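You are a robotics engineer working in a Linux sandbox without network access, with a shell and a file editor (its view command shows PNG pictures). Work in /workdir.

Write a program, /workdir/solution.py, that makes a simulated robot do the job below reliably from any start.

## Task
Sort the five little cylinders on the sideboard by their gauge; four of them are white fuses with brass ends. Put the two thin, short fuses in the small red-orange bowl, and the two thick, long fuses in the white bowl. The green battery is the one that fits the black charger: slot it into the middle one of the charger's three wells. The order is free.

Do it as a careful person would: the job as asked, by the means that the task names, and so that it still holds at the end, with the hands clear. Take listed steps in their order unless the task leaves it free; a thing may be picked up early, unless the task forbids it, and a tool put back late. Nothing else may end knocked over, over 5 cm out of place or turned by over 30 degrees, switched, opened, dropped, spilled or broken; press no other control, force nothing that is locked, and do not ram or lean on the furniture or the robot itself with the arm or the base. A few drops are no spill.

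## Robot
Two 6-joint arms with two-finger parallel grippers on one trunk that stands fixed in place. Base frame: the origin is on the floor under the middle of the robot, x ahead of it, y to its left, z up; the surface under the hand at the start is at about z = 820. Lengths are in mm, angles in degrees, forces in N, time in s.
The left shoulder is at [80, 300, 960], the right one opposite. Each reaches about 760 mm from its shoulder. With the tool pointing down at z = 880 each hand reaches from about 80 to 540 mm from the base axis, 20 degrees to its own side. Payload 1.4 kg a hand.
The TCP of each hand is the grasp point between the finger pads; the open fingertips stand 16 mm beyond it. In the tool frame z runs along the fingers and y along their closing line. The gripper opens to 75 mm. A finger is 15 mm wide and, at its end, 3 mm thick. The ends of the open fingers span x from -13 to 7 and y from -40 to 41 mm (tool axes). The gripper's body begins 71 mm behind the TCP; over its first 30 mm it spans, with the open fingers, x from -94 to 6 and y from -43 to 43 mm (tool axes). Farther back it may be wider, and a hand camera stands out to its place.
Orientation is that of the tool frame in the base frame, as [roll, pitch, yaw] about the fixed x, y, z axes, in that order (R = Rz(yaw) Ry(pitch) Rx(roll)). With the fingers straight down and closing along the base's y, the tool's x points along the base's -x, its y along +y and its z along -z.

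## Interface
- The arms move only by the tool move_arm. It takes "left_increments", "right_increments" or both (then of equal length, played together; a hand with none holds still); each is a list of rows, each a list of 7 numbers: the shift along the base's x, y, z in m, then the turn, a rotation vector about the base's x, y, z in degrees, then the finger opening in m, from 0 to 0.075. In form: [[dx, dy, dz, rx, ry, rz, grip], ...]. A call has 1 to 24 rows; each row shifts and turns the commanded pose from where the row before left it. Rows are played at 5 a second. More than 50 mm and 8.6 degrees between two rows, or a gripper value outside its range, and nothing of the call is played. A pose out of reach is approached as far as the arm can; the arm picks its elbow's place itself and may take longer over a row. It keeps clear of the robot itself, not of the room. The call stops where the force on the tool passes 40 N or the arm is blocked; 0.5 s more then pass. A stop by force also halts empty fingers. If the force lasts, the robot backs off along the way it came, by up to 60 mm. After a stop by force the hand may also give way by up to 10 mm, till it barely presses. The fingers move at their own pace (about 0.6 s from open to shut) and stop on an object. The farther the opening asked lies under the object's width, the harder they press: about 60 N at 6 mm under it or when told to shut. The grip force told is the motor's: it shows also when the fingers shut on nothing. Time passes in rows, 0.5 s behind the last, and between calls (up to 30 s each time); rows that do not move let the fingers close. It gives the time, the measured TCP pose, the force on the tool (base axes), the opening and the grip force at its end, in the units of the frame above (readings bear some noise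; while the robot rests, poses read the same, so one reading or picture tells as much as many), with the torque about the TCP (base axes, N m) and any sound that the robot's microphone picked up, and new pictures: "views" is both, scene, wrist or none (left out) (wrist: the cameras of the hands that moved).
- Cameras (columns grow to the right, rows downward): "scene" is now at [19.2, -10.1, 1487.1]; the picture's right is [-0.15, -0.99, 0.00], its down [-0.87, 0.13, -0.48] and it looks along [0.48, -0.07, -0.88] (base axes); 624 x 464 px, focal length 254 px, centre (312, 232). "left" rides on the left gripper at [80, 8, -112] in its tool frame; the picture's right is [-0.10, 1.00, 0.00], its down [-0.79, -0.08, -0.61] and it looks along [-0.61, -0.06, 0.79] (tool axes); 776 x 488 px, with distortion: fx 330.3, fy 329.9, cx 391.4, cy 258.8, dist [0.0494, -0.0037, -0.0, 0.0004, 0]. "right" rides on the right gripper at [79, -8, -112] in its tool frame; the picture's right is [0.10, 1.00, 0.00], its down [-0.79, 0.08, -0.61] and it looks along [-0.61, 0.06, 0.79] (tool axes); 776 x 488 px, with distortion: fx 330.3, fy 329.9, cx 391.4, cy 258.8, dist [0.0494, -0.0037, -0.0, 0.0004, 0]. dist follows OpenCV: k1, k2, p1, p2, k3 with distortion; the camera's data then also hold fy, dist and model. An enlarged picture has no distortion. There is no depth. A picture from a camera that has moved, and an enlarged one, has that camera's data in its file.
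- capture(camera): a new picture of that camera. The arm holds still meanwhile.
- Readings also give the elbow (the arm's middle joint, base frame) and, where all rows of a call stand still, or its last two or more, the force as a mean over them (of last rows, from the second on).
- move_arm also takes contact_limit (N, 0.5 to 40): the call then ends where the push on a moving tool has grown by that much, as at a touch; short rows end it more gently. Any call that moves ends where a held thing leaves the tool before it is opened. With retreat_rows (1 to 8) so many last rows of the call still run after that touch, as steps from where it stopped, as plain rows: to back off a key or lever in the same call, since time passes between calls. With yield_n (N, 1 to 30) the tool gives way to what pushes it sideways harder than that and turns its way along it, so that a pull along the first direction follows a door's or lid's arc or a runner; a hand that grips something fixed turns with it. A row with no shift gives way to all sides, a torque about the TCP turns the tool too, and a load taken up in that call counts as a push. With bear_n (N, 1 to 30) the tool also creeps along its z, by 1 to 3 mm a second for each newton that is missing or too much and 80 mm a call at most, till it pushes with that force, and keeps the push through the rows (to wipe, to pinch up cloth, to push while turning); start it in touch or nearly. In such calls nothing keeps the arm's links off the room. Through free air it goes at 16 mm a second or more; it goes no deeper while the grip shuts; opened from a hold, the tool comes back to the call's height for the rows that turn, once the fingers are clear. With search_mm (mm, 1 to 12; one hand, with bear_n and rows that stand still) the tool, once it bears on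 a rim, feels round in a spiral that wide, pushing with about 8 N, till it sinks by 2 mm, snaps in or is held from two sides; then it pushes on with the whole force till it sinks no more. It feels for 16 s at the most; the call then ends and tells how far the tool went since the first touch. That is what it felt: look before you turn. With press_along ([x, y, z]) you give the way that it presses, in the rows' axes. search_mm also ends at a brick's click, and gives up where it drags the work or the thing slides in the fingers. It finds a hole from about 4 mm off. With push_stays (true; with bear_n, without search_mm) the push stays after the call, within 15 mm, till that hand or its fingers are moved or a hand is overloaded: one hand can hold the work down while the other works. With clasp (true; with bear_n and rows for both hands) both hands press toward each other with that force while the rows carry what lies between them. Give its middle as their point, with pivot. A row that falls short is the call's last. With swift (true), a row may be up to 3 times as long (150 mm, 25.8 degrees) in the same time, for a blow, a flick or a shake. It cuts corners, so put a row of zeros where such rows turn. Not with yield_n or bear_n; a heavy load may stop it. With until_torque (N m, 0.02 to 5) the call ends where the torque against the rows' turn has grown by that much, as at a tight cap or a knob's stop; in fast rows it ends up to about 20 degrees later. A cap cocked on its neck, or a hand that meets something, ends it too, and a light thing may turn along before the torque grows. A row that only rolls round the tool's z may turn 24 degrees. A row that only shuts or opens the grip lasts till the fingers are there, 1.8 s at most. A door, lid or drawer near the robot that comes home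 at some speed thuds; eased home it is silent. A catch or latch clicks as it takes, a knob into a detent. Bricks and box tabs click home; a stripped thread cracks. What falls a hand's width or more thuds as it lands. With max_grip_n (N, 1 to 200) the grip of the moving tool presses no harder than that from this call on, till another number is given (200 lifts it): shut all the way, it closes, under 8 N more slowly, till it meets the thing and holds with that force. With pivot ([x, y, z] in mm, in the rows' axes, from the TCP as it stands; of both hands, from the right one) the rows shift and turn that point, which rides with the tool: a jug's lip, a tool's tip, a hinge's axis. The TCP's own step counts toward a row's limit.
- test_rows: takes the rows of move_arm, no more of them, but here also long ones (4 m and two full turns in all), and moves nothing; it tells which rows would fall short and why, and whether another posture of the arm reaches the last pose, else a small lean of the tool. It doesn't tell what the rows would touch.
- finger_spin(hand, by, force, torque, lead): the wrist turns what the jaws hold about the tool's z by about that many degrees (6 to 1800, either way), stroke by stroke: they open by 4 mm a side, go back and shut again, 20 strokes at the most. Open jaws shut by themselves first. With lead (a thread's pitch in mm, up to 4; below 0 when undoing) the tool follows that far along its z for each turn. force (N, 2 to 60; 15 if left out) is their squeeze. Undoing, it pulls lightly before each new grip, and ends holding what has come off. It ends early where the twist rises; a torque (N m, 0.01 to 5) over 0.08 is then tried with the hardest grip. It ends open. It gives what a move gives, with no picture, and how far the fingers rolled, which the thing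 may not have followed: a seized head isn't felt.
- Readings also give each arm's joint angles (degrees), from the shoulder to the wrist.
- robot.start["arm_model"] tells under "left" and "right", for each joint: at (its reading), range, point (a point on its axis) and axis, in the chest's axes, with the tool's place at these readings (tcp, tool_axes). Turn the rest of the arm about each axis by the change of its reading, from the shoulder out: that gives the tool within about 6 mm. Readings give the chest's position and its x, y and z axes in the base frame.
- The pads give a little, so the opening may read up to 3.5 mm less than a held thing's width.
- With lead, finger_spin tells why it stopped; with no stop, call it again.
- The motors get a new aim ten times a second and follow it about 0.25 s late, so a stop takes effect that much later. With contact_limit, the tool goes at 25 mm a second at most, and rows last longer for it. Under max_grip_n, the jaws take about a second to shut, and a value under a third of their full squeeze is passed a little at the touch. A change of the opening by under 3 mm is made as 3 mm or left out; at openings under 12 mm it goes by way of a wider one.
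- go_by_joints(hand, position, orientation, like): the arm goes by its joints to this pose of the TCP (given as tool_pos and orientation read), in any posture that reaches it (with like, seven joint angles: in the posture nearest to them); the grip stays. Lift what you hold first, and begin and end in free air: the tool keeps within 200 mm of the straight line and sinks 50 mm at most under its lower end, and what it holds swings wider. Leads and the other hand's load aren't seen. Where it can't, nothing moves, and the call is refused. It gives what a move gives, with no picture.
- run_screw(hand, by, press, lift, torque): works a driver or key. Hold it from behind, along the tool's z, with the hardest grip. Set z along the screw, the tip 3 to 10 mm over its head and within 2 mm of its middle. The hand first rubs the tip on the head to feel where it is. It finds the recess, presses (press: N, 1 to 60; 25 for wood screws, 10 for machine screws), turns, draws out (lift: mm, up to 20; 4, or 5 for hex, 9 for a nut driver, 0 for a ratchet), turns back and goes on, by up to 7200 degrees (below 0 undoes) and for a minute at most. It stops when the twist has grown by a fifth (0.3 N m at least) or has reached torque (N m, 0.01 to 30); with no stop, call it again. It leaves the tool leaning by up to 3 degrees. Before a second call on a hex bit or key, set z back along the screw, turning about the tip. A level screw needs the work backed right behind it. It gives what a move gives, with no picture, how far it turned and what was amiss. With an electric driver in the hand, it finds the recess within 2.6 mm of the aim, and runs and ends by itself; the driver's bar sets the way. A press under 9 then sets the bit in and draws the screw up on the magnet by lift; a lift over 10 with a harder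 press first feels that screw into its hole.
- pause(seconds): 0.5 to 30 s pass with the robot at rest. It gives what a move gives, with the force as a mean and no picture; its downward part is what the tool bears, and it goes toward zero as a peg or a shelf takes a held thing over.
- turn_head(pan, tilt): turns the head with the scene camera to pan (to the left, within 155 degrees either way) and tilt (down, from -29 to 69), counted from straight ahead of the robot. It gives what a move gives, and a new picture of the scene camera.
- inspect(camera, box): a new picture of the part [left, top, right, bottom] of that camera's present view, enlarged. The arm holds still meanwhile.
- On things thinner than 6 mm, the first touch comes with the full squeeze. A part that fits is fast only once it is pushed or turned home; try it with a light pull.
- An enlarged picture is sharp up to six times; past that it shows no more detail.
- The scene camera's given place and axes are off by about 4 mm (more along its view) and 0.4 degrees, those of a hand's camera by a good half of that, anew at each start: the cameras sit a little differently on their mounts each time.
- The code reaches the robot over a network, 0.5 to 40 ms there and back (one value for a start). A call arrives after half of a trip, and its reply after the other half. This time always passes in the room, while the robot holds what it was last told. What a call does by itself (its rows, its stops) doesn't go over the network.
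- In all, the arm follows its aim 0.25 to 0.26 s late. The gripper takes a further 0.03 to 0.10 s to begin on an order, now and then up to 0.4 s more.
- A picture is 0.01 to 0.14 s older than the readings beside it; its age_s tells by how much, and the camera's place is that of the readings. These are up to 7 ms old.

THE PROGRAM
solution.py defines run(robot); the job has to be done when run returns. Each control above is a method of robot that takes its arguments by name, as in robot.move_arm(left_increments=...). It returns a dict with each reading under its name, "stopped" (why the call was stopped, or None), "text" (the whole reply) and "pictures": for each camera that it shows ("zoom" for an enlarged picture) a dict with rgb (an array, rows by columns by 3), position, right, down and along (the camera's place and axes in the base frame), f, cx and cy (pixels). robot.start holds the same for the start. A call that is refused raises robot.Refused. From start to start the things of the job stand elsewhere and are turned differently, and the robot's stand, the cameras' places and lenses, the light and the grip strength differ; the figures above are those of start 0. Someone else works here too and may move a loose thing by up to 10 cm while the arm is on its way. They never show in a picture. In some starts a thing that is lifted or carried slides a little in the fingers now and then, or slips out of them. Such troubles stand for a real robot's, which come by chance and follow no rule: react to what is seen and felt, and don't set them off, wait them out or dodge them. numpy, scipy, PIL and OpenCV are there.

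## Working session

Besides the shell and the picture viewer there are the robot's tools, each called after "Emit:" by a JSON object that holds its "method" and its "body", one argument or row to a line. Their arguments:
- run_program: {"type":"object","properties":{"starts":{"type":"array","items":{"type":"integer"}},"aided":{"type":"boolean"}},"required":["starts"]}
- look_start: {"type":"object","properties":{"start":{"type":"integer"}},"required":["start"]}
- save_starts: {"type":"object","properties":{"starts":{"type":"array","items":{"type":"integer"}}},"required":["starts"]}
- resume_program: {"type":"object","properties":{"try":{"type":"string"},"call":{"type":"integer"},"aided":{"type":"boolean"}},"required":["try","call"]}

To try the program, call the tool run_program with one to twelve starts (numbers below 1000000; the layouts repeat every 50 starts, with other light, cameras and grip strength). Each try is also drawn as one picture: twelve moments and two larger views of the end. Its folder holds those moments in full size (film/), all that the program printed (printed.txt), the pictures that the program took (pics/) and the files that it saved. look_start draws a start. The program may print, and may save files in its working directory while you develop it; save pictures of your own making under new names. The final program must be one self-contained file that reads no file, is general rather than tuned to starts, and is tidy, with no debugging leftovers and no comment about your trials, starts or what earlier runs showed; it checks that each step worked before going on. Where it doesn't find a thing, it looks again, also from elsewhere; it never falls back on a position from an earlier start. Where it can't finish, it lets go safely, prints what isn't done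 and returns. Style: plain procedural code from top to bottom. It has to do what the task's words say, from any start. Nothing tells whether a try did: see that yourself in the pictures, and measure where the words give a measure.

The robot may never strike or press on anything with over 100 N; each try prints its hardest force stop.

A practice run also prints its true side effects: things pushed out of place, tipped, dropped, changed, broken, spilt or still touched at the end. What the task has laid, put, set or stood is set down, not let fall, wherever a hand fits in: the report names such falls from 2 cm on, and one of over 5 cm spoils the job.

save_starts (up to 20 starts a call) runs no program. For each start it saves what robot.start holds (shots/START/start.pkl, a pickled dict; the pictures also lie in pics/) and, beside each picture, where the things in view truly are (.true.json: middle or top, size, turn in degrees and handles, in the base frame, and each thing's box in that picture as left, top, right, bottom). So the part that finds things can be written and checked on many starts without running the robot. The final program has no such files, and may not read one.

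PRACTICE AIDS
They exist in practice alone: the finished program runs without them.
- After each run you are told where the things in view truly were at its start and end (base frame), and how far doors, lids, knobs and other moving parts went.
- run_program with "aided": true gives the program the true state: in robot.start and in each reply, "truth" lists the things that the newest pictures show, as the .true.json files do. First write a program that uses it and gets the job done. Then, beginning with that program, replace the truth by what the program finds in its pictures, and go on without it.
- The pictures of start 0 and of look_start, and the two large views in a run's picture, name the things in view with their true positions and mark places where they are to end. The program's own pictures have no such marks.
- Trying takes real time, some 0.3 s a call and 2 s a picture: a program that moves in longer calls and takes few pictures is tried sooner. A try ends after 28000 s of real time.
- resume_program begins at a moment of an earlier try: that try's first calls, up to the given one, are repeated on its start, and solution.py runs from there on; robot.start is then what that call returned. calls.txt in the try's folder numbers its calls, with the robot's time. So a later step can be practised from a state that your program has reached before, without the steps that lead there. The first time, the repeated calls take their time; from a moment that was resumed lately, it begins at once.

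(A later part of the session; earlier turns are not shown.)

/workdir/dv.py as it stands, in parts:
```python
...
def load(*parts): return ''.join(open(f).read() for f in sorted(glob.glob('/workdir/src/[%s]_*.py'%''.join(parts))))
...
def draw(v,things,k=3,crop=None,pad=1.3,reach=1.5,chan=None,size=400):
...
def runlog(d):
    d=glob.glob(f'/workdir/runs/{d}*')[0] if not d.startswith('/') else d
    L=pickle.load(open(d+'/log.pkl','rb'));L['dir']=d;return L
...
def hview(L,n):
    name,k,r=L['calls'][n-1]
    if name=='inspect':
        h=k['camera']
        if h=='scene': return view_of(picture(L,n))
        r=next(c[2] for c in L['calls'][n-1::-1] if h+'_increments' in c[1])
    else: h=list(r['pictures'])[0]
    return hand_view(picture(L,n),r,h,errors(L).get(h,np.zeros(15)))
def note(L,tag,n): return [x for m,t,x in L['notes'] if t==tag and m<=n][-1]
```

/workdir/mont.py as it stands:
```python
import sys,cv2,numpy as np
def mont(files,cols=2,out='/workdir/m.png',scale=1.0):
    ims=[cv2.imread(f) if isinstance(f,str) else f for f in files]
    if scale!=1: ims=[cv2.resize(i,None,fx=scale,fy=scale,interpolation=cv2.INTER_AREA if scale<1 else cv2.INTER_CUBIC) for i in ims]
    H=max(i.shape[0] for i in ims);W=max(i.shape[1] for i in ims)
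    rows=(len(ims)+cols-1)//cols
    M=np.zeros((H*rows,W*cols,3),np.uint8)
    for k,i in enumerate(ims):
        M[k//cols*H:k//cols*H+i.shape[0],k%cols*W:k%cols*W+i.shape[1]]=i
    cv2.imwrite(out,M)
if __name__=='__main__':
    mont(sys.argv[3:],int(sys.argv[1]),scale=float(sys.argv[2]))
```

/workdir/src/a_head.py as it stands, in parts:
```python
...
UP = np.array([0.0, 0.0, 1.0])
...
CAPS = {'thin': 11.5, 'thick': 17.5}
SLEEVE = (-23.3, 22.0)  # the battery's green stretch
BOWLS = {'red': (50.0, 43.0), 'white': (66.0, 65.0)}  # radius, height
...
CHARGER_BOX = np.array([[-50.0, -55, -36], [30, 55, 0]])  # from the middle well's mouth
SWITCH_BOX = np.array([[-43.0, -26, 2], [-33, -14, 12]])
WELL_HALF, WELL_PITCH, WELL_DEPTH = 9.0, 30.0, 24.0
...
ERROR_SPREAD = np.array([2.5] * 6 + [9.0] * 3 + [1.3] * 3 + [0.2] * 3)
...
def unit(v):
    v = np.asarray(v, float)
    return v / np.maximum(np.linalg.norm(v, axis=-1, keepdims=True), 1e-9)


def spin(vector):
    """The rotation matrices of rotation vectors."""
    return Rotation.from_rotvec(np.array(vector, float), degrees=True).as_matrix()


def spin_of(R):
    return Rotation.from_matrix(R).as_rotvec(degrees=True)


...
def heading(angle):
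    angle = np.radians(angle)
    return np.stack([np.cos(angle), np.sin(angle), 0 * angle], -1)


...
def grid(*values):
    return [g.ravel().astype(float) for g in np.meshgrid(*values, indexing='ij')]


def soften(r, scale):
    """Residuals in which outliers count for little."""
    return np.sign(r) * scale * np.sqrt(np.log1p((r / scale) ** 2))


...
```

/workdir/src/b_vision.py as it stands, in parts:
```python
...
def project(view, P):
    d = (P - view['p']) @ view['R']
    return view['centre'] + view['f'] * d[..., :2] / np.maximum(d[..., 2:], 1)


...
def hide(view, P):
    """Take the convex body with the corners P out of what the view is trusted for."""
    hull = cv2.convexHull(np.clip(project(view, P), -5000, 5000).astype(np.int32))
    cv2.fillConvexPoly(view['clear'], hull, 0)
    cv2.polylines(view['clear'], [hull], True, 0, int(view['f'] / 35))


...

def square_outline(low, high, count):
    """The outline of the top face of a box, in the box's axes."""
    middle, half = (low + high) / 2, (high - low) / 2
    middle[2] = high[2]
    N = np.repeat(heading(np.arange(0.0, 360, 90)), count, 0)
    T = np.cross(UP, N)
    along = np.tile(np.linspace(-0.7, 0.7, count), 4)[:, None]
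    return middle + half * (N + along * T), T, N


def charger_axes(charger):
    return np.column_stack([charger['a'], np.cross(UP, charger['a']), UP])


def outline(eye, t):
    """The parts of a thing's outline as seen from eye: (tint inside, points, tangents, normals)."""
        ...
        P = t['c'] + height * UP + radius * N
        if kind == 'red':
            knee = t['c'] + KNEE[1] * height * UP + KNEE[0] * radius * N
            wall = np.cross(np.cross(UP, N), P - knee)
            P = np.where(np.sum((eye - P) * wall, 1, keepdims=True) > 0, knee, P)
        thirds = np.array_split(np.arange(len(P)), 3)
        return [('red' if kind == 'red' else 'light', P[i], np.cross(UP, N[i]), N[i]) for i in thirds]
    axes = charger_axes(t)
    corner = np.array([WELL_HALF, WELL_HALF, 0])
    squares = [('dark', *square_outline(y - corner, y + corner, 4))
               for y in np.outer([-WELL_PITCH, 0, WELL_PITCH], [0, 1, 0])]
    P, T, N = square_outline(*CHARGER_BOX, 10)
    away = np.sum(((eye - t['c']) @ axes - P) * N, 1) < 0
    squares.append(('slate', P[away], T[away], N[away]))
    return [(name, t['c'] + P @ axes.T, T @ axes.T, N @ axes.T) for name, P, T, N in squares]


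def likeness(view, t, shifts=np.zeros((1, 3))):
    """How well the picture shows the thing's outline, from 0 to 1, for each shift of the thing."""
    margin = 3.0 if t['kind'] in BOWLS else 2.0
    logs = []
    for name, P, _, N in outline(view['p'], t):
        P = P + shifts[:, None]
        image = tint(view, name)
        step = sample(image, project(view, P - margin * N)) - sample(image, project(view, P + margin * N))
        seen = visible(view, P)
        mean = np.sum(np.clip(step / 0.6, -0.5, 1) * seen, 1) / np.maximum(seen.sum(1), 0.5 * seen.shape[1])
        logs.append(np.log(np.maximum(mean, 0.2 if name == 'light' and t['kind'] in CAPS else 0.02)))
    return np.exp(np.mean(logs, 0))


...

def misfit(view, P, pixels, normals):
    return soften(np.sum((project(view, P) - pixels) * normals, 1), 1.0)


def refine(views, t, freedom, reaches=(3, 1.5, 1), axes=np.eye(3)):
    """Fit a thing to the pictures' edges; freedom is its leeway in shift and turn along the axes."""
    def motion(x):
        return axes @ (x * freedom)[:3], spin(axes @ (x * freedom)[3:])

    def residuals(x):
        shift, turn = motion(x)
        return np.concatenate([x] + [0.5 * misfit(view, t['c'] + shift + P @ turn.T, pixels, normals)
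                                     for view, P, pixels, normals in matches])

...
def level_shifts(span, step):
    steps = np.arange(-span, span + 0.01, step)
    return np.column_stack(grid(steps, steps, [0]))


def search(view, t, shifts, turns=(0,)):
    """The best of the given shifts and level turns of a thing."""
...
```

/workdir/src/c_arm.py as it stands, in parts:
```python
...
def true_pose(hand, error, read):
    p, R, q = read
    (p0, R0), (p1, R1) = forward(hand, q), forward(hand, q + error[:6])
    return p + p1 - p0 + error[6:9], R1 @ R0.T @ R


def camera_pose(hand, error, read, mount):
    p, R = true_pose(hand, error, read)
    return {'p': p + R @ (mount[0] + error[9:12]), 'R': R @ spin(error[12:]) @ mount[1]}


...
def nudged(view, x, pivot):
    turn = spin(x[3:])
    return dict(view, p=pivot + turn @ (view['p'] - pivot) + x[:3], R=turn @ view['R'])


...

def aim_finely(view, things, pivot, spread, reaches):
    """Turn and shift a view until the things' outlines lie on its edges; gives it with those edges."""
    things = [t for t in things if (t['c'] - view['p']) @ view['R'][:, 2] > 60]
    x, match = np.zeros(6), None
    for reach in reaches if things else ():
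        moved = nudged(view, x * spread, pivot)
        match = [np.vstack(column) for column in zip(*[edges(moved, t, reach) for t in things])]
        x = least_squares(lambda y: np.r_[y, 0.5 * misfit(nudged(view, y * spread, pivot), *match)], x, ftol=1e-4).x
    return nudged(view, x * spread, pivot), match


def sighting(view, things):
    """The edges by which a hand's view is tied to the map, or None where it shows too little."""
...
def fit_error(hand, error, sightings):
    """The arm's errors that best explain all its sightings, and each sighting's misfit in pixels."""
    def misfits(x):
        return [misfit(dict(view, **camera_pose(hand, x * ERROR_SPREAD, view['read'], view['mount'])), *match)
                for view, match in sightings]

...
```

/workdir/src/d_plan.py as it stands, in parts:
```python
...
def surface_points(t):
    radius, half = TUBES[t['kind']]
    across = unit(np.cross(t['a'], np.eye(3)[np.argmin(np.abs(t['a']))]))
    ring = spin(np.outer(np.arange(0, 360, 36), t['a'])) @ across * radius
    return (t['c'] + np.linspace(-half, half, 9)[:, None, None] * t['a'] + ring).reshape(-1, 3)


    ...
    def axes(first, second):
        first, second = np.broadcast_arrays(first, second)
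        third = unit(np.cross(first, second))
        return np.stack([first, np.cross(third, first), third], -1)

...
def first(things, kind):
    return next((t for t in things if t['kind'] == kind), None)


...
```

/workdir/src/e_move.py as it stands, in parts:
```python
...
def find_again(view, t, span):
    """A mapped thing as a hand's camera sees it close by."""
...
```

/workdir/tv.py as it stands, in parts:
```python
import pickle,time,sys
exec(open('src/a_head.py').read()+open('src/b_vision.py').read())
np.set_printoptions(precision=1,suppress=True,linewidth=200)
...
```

View /workdir/m.png

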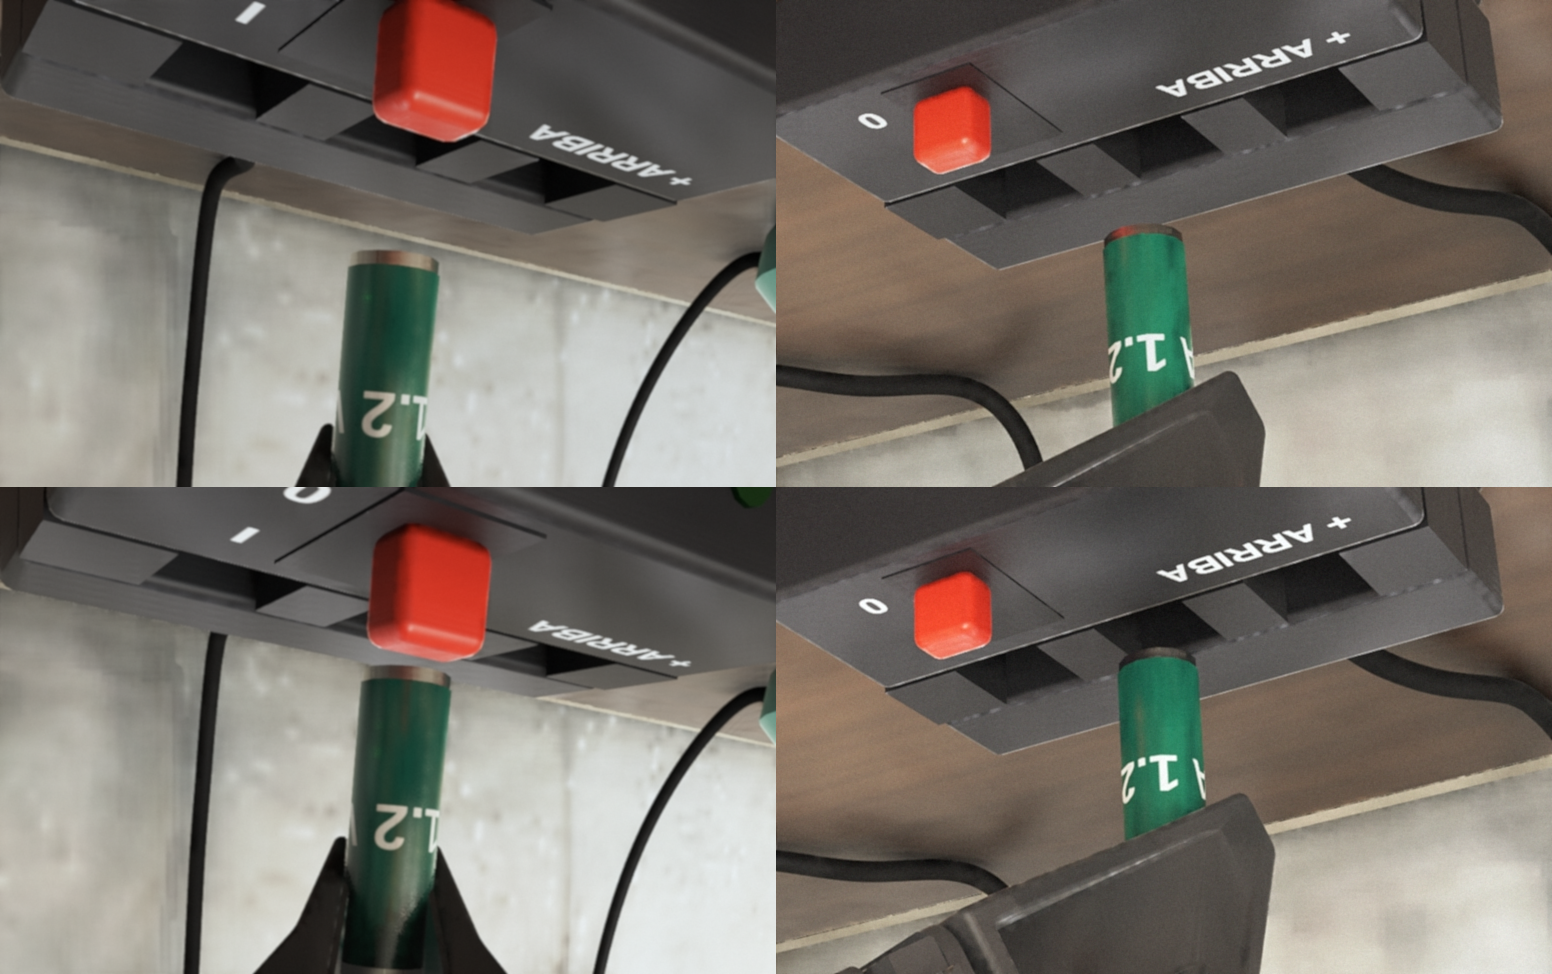

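```bash
cd /workdir && cat > q.py <<'E'
from dv import *
L=runlog('008')
ims=[]
for n in (61,63,67,69):
    view=hview(L,n);battery,charger=note(L,'battery',n+2);p=view['read'][0]
    unmasked = view['whole'].copy()
    hide(view, surface_points(battery))
    hide(view, charger['c'] + np.column_stack(grid(*SWITCH_BOX.T)) @ charger_axes(charger).T)
    v0=view
    view = nudged(view, np.r_[charger['c'] - search(view, charger, level_shifts(6, 1))['c'], 0, 0, 0], p)
    v1=view
    view, _ = aim_finely(view, [charger], charger['c'], np.repeat([2.0, 0.25], 3), (2.5, 1.5, 0.8))
    print(v1['p']-v0['p'],view['p']-v0['p'],spin_of(view['R']@v0['R'].T),likeness(view,charger))
    view['clear']=unmasked;view['rgb']=(255*(view['rgb']/255.)**0.6).astype(np.uint8)
    im=draw(view,[charger,battery],k=1,reach=0.8)
    for q in project(view,charger['c'] + np.column_stack(grid(*SWITCH_BOX.T)) @ charger_axes(charger).T): cv2.circle(im,(int(q[0]),int(q[1])),2,(255,255,0),-1)
    ims.append(im)
mont(ims,2)
E
python3 q.py
```

```text
[-4. -5.  0.] [-2.7 -2.2 -1. ] [-0.4 -0.2  0.1] [0.6]
[ 6. -2.  0.] [4.9 0.5 0.6] [-0.3  0.1  0. ] [1.]
[-6. -4.  0.] [-4.2 -2.7 -0.7] [-0.4 -0.   0. ] [0.5]
[ 6. -2.  0.] [4.8 0.3 0.7] [-0.3  0.1  0. ] [0.9]
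```

View /workdir/m.png

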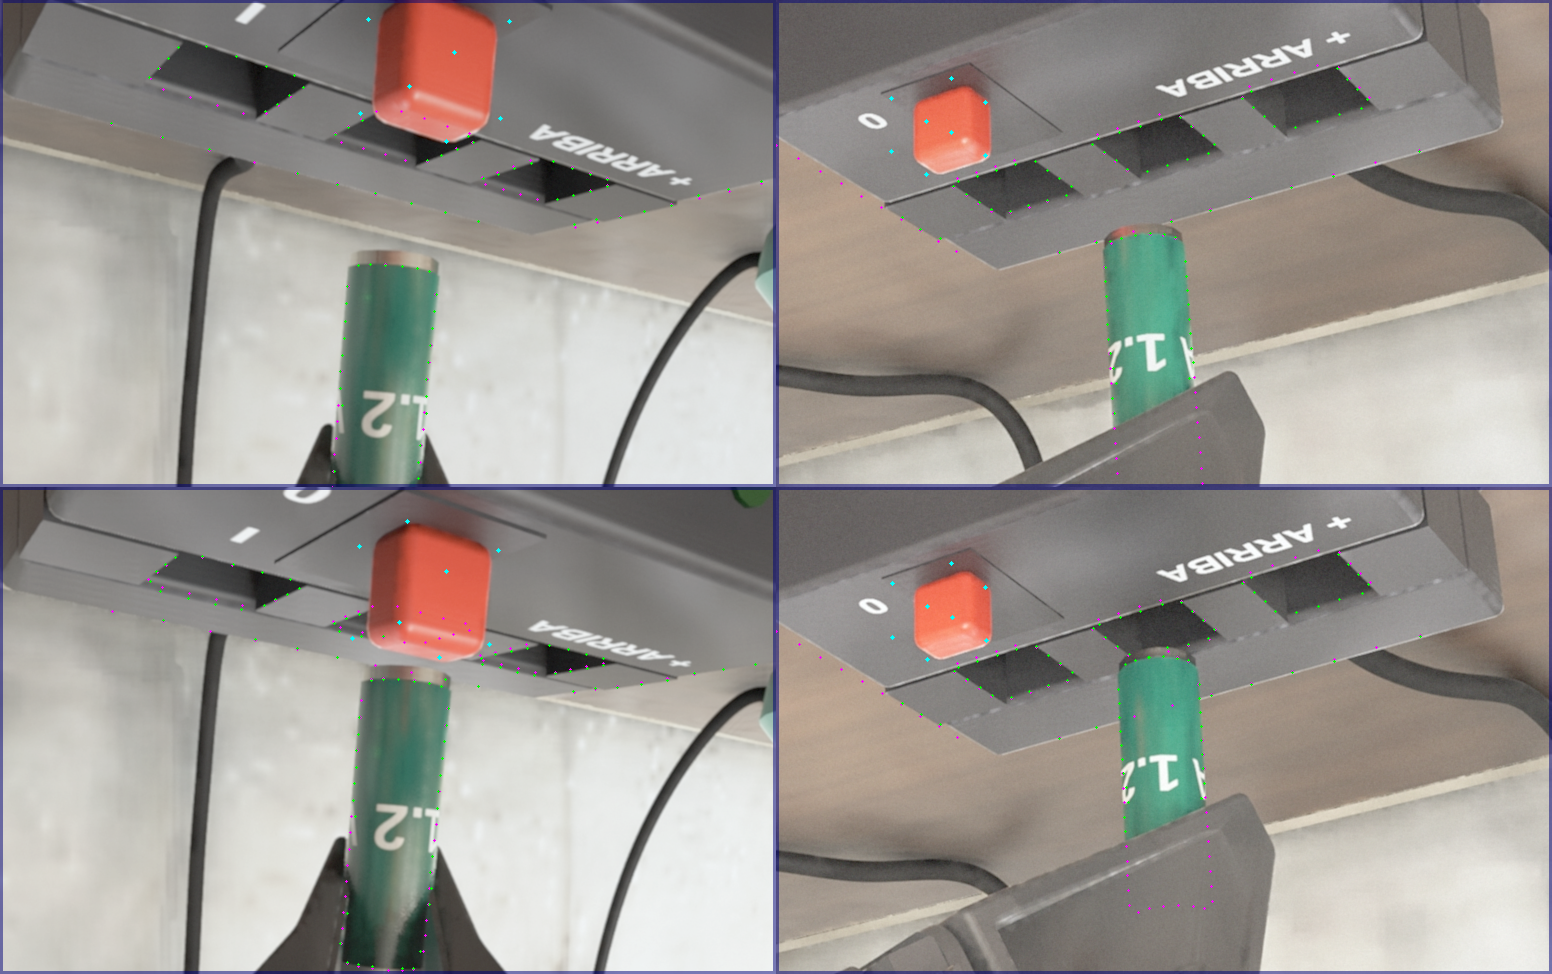

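```bash
cd /workdir/src && python3 - <<'E'
s=open('b_vision.py').read()
s=s.replace("""def misfit(view, P, pixels, normals):
    return soften(np.sum((project(view, P) - pixels) * normals, 1), 1.0)
""","""def misfit(view, P, pixels, normals, tolerance):
    \"\"\"How far the points lie off their edges in the picture, in mm; what is past the tolerance counts little.\"\"\"
    scale = np.linalg.norm(P - view['p'], axis=1) / view['f']
    return soften(np.sum((project(view, P) - pixels) * normals, 1) * scale, tolerance) / np.hypot(scale, 0.4)
""")
s=s.replace("""t['c'] + shift + P @ turn.T, pixels, normals)""","""t['c'] + shift + P @ turn.T, pixels, normals, reach / 2)""")
s=s.replace("square_outline(y - corner, y + corner, 4)","square_outline(y - corner, y + corner, 6)")
open('b_vision.py','w').write(s)
s=open('c_arm.py').read()
s=s.replace("""def aim_finely(view, things, pivot, spread, reaches):""","""def aim_finely(view, things, pivot, spread, reaches, start=np.zeros(6)):""")
s=s.replace("x, match = np.zeros(6), None","x, match = start / spread, None")
s=s.replace("""        x = least_squares(lambda y: np.r_[y, 0.5 * misfit(nudged(view, y * spread, pivot), *match)], x, ftol=1e-4).x""",
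"""        x = least_squares(lambda y: np.r_[y, 0.5 * misfit(nudged(view, y * spread, pivot), *match, reach / 2)],
                          x, ftol=1e-4).x""")
old=s[s.index("    def misfits(x):"):]
new='''    def misfits(x, tolerance):
        return [misfit(dict(view, **camera_pose(hand, x * ERROR_SPREAD, view['read'], view['mount'])), *match, tolerance)
                for view, match in sightings]

    x = error / ERROR_SPREAD
    for tolerance in (20.0, 1.5):
        x = least_squares(lambda y: np.r_[y, 0.15 * np.concatenate(misfits(y, tolerance))], x, ftol=1e-5).x
    return x * ERROR_SPREAD, [np.median(np.abs(m)) for m in misfits(x, 20.0)]

'''
s=s.replace(old,new)
open('c_arm.py','w').write(s)
E
cd /workdir && cat > q.py <<'E'
from dv import *
L=runlog('008');things=note(L,'survey',99)[0]
for h,far in (('left',(63,69)),('right',(43,46,57,61,67))):
    N=[i+1 for i,c in enumerate(L['calls'][:40]) if h in c[2]['pictures']]
    V=[hview(L,n) for n in N];S=[sighting(v,things) for v in V]
    err,m=fit_error(h,np.zeros(15),S);print(h,err,np.round(m,2).tolist(),[len(s[1][0]) for s in S])
    for n in N+list(far):
        v=hview(L,n);v.update(camera_pose(h,err,v['read'],v['mount']));piv=v['read'][0]
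        T=things if n<50 else [first(things,'charger')]
        if n>=50: piv=T[0]['c']
        else: piv=np.r_[piv[:2],830]
        w,_=aim_finely(v,T,piv,np.repeat([6,.6],3),(6,4,2,1))
        D=w['R']@v['R'].T
        print('  ',n,v['read'][2],w['p']-piv-D@(v['p']-piv),spin_of(D),[round(float(likeness(w,t)[0]),1) for t in T])
E
python3 q.py
```

```text
left [-0.5  0.4  1.1 -1.6 -0.3 -3.2 -4.7 -9.3  6.9  0.3 -0.8 -0.6  0.1  0.   0.1] [1.79, 0.55, 0.9, 1.08, 0.88, 0.41, 0.93] [224, 180, 242, 336, 285, 256, 300]
   11 [38.3 50.4 34.8 82.1 89.6 -0.5] [1.3 0.6 0.3] [ 0.  -0.1  0.4] [0.3, 0.9, 0.9, 0.9, 0.2, 0.7, 0.0, 0.7]
   13 [ 42.1  53.8  31.5  83.3  89.9 -68.7] [-0.  -0.4 -1.8] [0.  0.1 0.1] [0.0, 0.9, 0.9, 0.9, 0.1, 0.6, 0.0, 0.0]
   15 [ 39.5  42.2  52.8  64.2 101.8  30.1] [-0.3 -1.3  0.5] [ 0.2  0.1 -0. ] [0.3, 1.0, 1.0, 1.0, 0.4, 0.9, 0.0, 0.8]
   17 [ 37.7  14.5 102.1  19.   89.7   1.8] [-1.  -0.9  1.1] [ 0.3  0.1 -0.1] [0.6, 0.8, 1.0, 0.9, 0.7, 0.9, 0.0, 0.0]
   19 [ 35.8  40.9  53.1  64.1  76.9 -27.4] [-0.8 -0.8  0.6] [ 0.3 -0.1  0. ] [1.0, 0.9, 1.0, 0.9, 0.4, 1.0, 0.0, 0.0]
   21 [32.7 52.7 32.3 82.5 88.2 71.6] [-0.6 -0.   0.6] [0.  0.1 0.2] [0.9, 0.0, 0.9, 1.0, 0.0, 0.9, 0.6, 0.2]
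   23 [37.4 55.6 29.8 62.8 89.5  2.5] [-0.1  0.8  0.6] [0.4 0.2 0.3] [1.0, 0.9, 0.9, 0.3, 0.8, 1.0, 0.0, 0.0]
   63 [25.  23.4 82.7 44.5 89.2  2.2] [-0.1  1.6  3.5] [-0.2 -0.3  0.2] [1.0]
   69 [25.  23.5 82.6 44.6 89.1  2.2] [-0.2  1.3  3.5] [-0.2 -0.2  0.2] [0.9]
right [  0.1   0.1   0.8   2.3  -1.5   2.7  15.5 -13.7   2.4   0.5  -0.8  -1.1  -0.   -0.1   0.1] [1.25, 0.71, 1.03, 0.69, 0.47, 0.72, 1.28] [381, 315, 127, 182, 245, 285, 176]
   27 [27.4 38.1 56.8 72.8 89.4 -0.2] [ 0.5 -0.5  1. ] [ 0.2 -0.3 -0.3] [0.8, 1.0, 0.9, 1.0, 0.1, 0.8, 0.6, 0.8]
   29 [25.1 38.3 58.8 68.7 90.7 69.4] [-1.   0.4  1.1] [ 0.1 -0.  -0. ] [1.0, 0.9, 0.9, 1.0, 0.7, 0.8, 0.0, 0.0]
   31 [ 27.9  23.7  81.5  51.3  79.3 -29.6] [ 1.  -0.3 -0.3] [ 0.  -0.2 -0.1] [0.1, 0.2, 0.9, 0.9, 0.0, 0.2, 0.1, 0.9]
   33 [ 30.2   0.1 117.5  15.4  91.8  -0.6] [-0.7 -0.6 -0.1] [-0.  -0.3  0.3] [0.2, 0.0, 0.9, 0.9, 0.0, 0.9, 0.4, 0.7]
   35 [ 32.3  22.3  82.3  50.7 104.8  29.1] [0.2 0.2 0.2] [ 0.   0.  -0.1] [0.2, 1.0, 0.9, 1.0, 0.2, 0.9, 0.0, 0.9]
   37 [ 35.4  37.4  59.3  68.4  93.4 -69.7] [-0.4  0.  -1.8] [ 0.3 -0.3 -0.2] [0.9, 1.0, 0.6, 1.0, 0.0, 0.0, 0.0, 1.0]
   39 [30.2 36.5 64.6 44.7 92.5 -1.1] [-1.6  0.3 -0.1] [-0.2 -0.2  0.4] [0.8, 0.0, 0.8, 0.0, 0.0, 0.0, 0.4, 0.9]
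   43 [ 26.5  -2.5 135.7 -16.4  94.2  -0.9] [ 0.4 -1.  -0.1] [-0.3 -0.3  0.3] [0.2, 0.0, 1.0, 0.9, 0.0, 0.2, 0.1, 0.6]
   46 [ 25.9  20.9 117.4 -21.1  93.9  -0.9] [ 0.3  0.4 -0.5] [-0.4 -0.3  0.4] [0.2, 0.0, 1.0, 0.5, 0.0, 0.1, 0.1, 0.2]
   57 [30.2 48.4 61.1  7.6 93.  -1.5] [-1.7 -5.6 -0.3] [-0.2 -0.2  0.1] [0.6]
   61 [30.1 51.7 62.3  3.1 92.9 -1.5] [-0.  -3.2 -1. ] [-0.4 -0.4  0.1] [0.6]
   67 [30.1 52.5 64.3 -0.6 92.7 -1.3] [-0.7 -2.8 -1.5] [-0.2  0.1  0.2] [0.6]
```

```bash
cd /workdir && cat > q.py <<'E'
from dv import *
D=pickle.load(open('cal2.pkl','rb'))
SS={}
for (s,h),(M,err,V) in D.items():
    S=[]
    for v in V:
        piv=np.r_[v['read'][0][:2],830]
        w,_=aim_finely(v,M,piv,np.repeat([6,1.],3),(6,4,2))
        seen=[t for t in M if likeness(w,t)[0]>.5]
        w,match=aim_finely(w,seen,piv,np.repeat([6,1.],3),(2,1))
        S.append(({k:v[k] for k in ('read','mount','f','centre')},match,w['p'],w['R'],piv))
    SS[s,h]=S
pickle.dump(SS,open('ss.pkl','wb'))
E
python3 q.py; cat > q.py <<'E'
from dv import *
SS=pickle.load(open('ss.pkl','rb'))
def cam(h,e,v):
    p,R,q=v['read'];dq=e[:6].copy()
    a=np.radians(np.cumsum(q[1:4]));t5=np.sin(a[2]);t4=np.sin(a[1]-0.24)+0.3*t5;t2=np.sin(a[0])+0.6*t4
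    dq[1:4]+=e[17:20]*[t2-1,t4-1,t5-.5]
    dq+=e[20:26]*(q-[30,30,70,50,90,0])/60
    p,R=true_pose(h,np.r_[dq,e[6:15]],v['read'])
    T=spin(np.r_[e[15:17],0]);o=np.array([500,0,820]);p=o+T@(p-o);R=T@R
    return dict(v,p=p+R@(v['mount'][0]+e[9:12]),R=R@spin(e[12:15])@v['mount'][1])
for name,ext in (('plain',[1e-4]*11),('tilt',[.3,.3]+[1e-4]*9),('tilt+sag',[.3,.3,.5,.5,.5]+[1e-4]*6),('tilt+gain',[.3,.3]+[1e-4]*3+[.4]*6)):
    sp=np.r_[ERROR_SPREAD,ext];out=[];ex=[]
    for (s,h),S in SS.items():
      for sub in ((0,3,6,8,4,7,9),(1,2,5,6,7,8,9)):
        x=np.zeros(len(sp))
        for tol in (20,1.5):
            x=least_squares(lambda y:np.r_[y,.15*np.concatenate([misfit(cam(h,y*sp,S[i][0]),*S[i][1],tol) for i in sub])],x,ftol=1e-4).x
        for i,(v,m,p,R,piv) in enumerate(S):
            if i in sub or len(m[0])<150: continue
            w=cam(h,x*sp,v);T=R@w['R'].T;out.append(np.r_[p-piv-T@(w['p']-piv),spin_of(T)])
      ex.append((x*sp)[15:])
    out=np.array(out);print(name,np.sqrt((out**2).mean(0)).round(2).tolist(),np.abs(out).max(0));print('    mean',np.mean(ex,0).round(2).tolist(),'sd',np.std(ex,0).round(2).tolist())
E
python3 q.py
```

```text
plain [1.67, 0.96, 1.58, 0.34, 0.35, 0.33] [5.9 3.2 4.  0.9 0.8 1.2]
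    mean [0.0, -0.0, 0.0, 0.0, 0.0, -0.0, 0.0, 0.0, -0.0, 0.0, -0.0] sd [0.0, 0.0, 0.0, 0.0, 0.0, 0.0, 0.0, 0.0, 0.0, 0.0, 0.0]
tilt [1.67, 0.95, 1.57, 0.34, 0.35, 0.32] [5.9 3.2 4.  0.9 0.8 1.1]
    mean [0.01, -0.04, 0.0, 0.0, 0.0, -0.0, 0.0, 0.0, -0.0, 0.0, -0.0] sd [0.08, 0.03, 0.0, 0.0, 0.0, 0.0, 0.0, 0.0, 0.0, 0.0, 0.0]
tilt+sag [1.62, 0.93, 1.62, 0.34, 0.34, 0.33] [5.8 3.1 4.  0.9 0.8 1.1]
    mean [0.02, -0.05, 0.1, 0.06, 0.23, -0.0, 0.0, 0.0, -0.0, 0.0, -0.0] sd [0.07, 0.03, 0.09, 0.06, 0.15, 0.0, 0.0, 0.0, 0.0, 0.0, 0.0]
tilt+gain [1.5, 0.94, 1.54, 0.33, 0.32, 0.3] [5.6 3.1 3.8 0.8 0.8 1.1]
    mean [0.01, -0.04, 0.0, 0.0, 0.0, -0.17, 0.08, 0.02, -0.2, 0.13, -0.02] sd [0.08, 0.04, 0.0, 0.0, 0.0, 0.07, 0.05, 0.06, 0.12, 0.14, 0.1]
```

```bash
cd /workdir/src && python3 - <<'E'
s=open('b_vision.py').read()
old=s[s.index("def square_outline"):s.index("def charger_axes")]
new='''def well_outline(y):
    N = np.repeat(heading(np.arange(0.0, 360, 90)), 6, 0)
    T = np.cross(UP, N)
    return [0, y, 0] + WELL_HALF * (N + np.tile(np.linspace(-0.75, 0.75, 6), 4)[:, None] * T), T, N


def box_outline(eye, box, rounding, count):
    """The outline of a box with rounded edges, without its foot, in the box's own axes."""
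    middle, half = box.mean(0), np.ptp(box, axis=0) / 2 - rounding
    faces = np.vstack([heading(np.arange(0.0, 360, 90)), UP])
    P, T, N = [], [], []
    for i, j in ((0, 1), (1, 2), (2, 3), (3, 0), (0, 4), (1, 4), (2, 4), (3, 4)):
        edge = middle + half * (faces[i] + faces[j])
        if ((eye - edge) @ faces[i]) * ((eye - edge) @ faces[j]) < 0:
            along = np.cross(faces[i], faces[j])
            out = unit(np.cross(along, eye - edge))
            out *= np.sign(out @ (faces[i] + faces[j]))
            steps = np.linspace(-0.8, 0.8, count if j == 4 else 3)[:, None]
            P.append(edge + rounding * out + steps * half * along)
            T.append(np.tile(along, (len(steps), 1)))
            N.append(np.tile(out, (len(steps), 1)))
    return [np.vstack(rows + [np.zeros((0, 3))]) for rows in (P, T, N)]


'''
s=s.replace(old,new)
old=s[s.index("    corner = np.array([WELL_HALF"):s.index("def likeness")]
new='''    eye = (eye - t['c']) @ axes
    parts = [('dark', *well_outline(y)) for y in (-WELL_PITCH, 0, WELL_PITCH)]
    parts += [('slate', *box_outline(eye, CHARGER_BOX, 1.0, 10)), ('red', *box_outline(eye, SWITCH_BOX, 1.5, 4))]
    return [(name, t['c'] + P @ axes.T, T @ axes.T, N @ axes.T) for name, P, T, N in parts if len(P)]


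'''
s=s.replace(old,new)
s=s.replace('''def misfit(view, P, pixels, normals, tolerance):
    """How far the points lie off their edges in the picture, in mm; what is past the tolerance counts little."""
    scale = np.linalg.norm(P - view['p'], axis=1) / view['f']
    return soften(np.sum((project(view, P) - pixels) * normals, 1) * scale, tolerance) / np.hypot(scale, 0.4)
''','''def misfit(view, P, pixels, normals, tolerance, swell=0.0):
    """How far the points lie off their edges, which blur has shifted outward by swell pixels.

    It counts in about pixels, and little beyond the tolerance (mm).
    """
    scale = np.linalg.norm(P - view['p'], axis=1) / view['f']
    off = np.sum((project(view, P) - pixels) * normals, 1) + swell
    return soften(off * scale, tolerance) / np.hypot(scale, 0.3)
''')
s=s.replace("return axes @ (x * freedom)[:3], spin(axes @ (x * freedom)[3:])","return axes @ (x[:6] * freedom)[:3], spin(axes @ (x[:6] * freedom)[3:])")
s=s.replace("""        return np.concatenate([x] + [0.5 * misfit(view, t['c'] + shift + P @ turn.T, pixels, normals, reach / 2)
                                     for view, P, pixels, normals in matches])

    x = np.zeros(6)""","""        return np.concatenate([x] + [0.5 * misfit(view, t['c'] + shift + P @ turn.T, pixels, normals, reach / 2, swell)
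                                     for swell, (view, P, pixels, normals) in zip(x[6:], matches)])

    x = np.zeros(6 + len(views))""")
open('b_vision.py','w').write(s)
s=open('a_head.py').read()
s=s.replace("(-23.3, 22.0)","(-23.0, 22.0)")
open('a_head.py','w').write(s)
E
cd /workdir && cat > q.py <<'E'
from dv import *
import dv
L=runlog('008')
ims=[];V=[]
for n in (61,63,67,69):
    view=hview(L,n);battery,charger=note(L,'battery',n+2);p=view['read'][0]
    whole = view['whole'].copy()
    hide(view, surface_points(battery))
    V.append((view,charger,battery,whole))
# joint fit of switch and body dimensions
x0=np.r_[SWITCH_BOX.ravel(),CHARGER_BOX.ravel()]
W=[]
for view,charger,battery,whole in V:
    w,_=aim_finely(view,[charger],charger['c'],np.repeat([4.0,0.5],3),(6,4,2,1))
    W.append(w);print(w['p']-view['p'],spin_of(w['R']@view['R'].T))
    for name,P,T,N in outline(w['p'],charger):
        pass
    w['rgb']=(255*(w['rgb']/255.)**0.6).astype(np.uint8);w['clear']=whole
    ims.append(draw(w,[charger],k=1,reach=1))
for k in (0,2):
    b=refine(W[k:k+2],V[k][2],(4,4,4,3,3,3),(4,2,1));print(b['c']-25*b['a']-V[k][1]['c'],b['a']*57,b['score'])
mont(ims,2)
v=hview(L,46);t=note(L,'again',46)[0];print(find_again(v,t,12)['c']-t['c'])
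E
python3 q.py
```

```text
[-0.7 -2.5 -2.4] [-0.1 -0.4  0.4]
[-1.3  0.6  2.3] [-0.2 -0.1  0.3]
[-0.6 -2.2 -2.1] [-0.  -0.   0.4]
[-1.3  0.6  2.2] [-0.2 -0.1  0.3]
[-3.4 -2.2 19.3] [ 0.5  0.5 57. ] 0.8367282231648763
[-1.5  0.1  7.4] [-1.2  0.6 57. ] 0.8543329740825453
[ 2.8 -0.6 -0.7]
```

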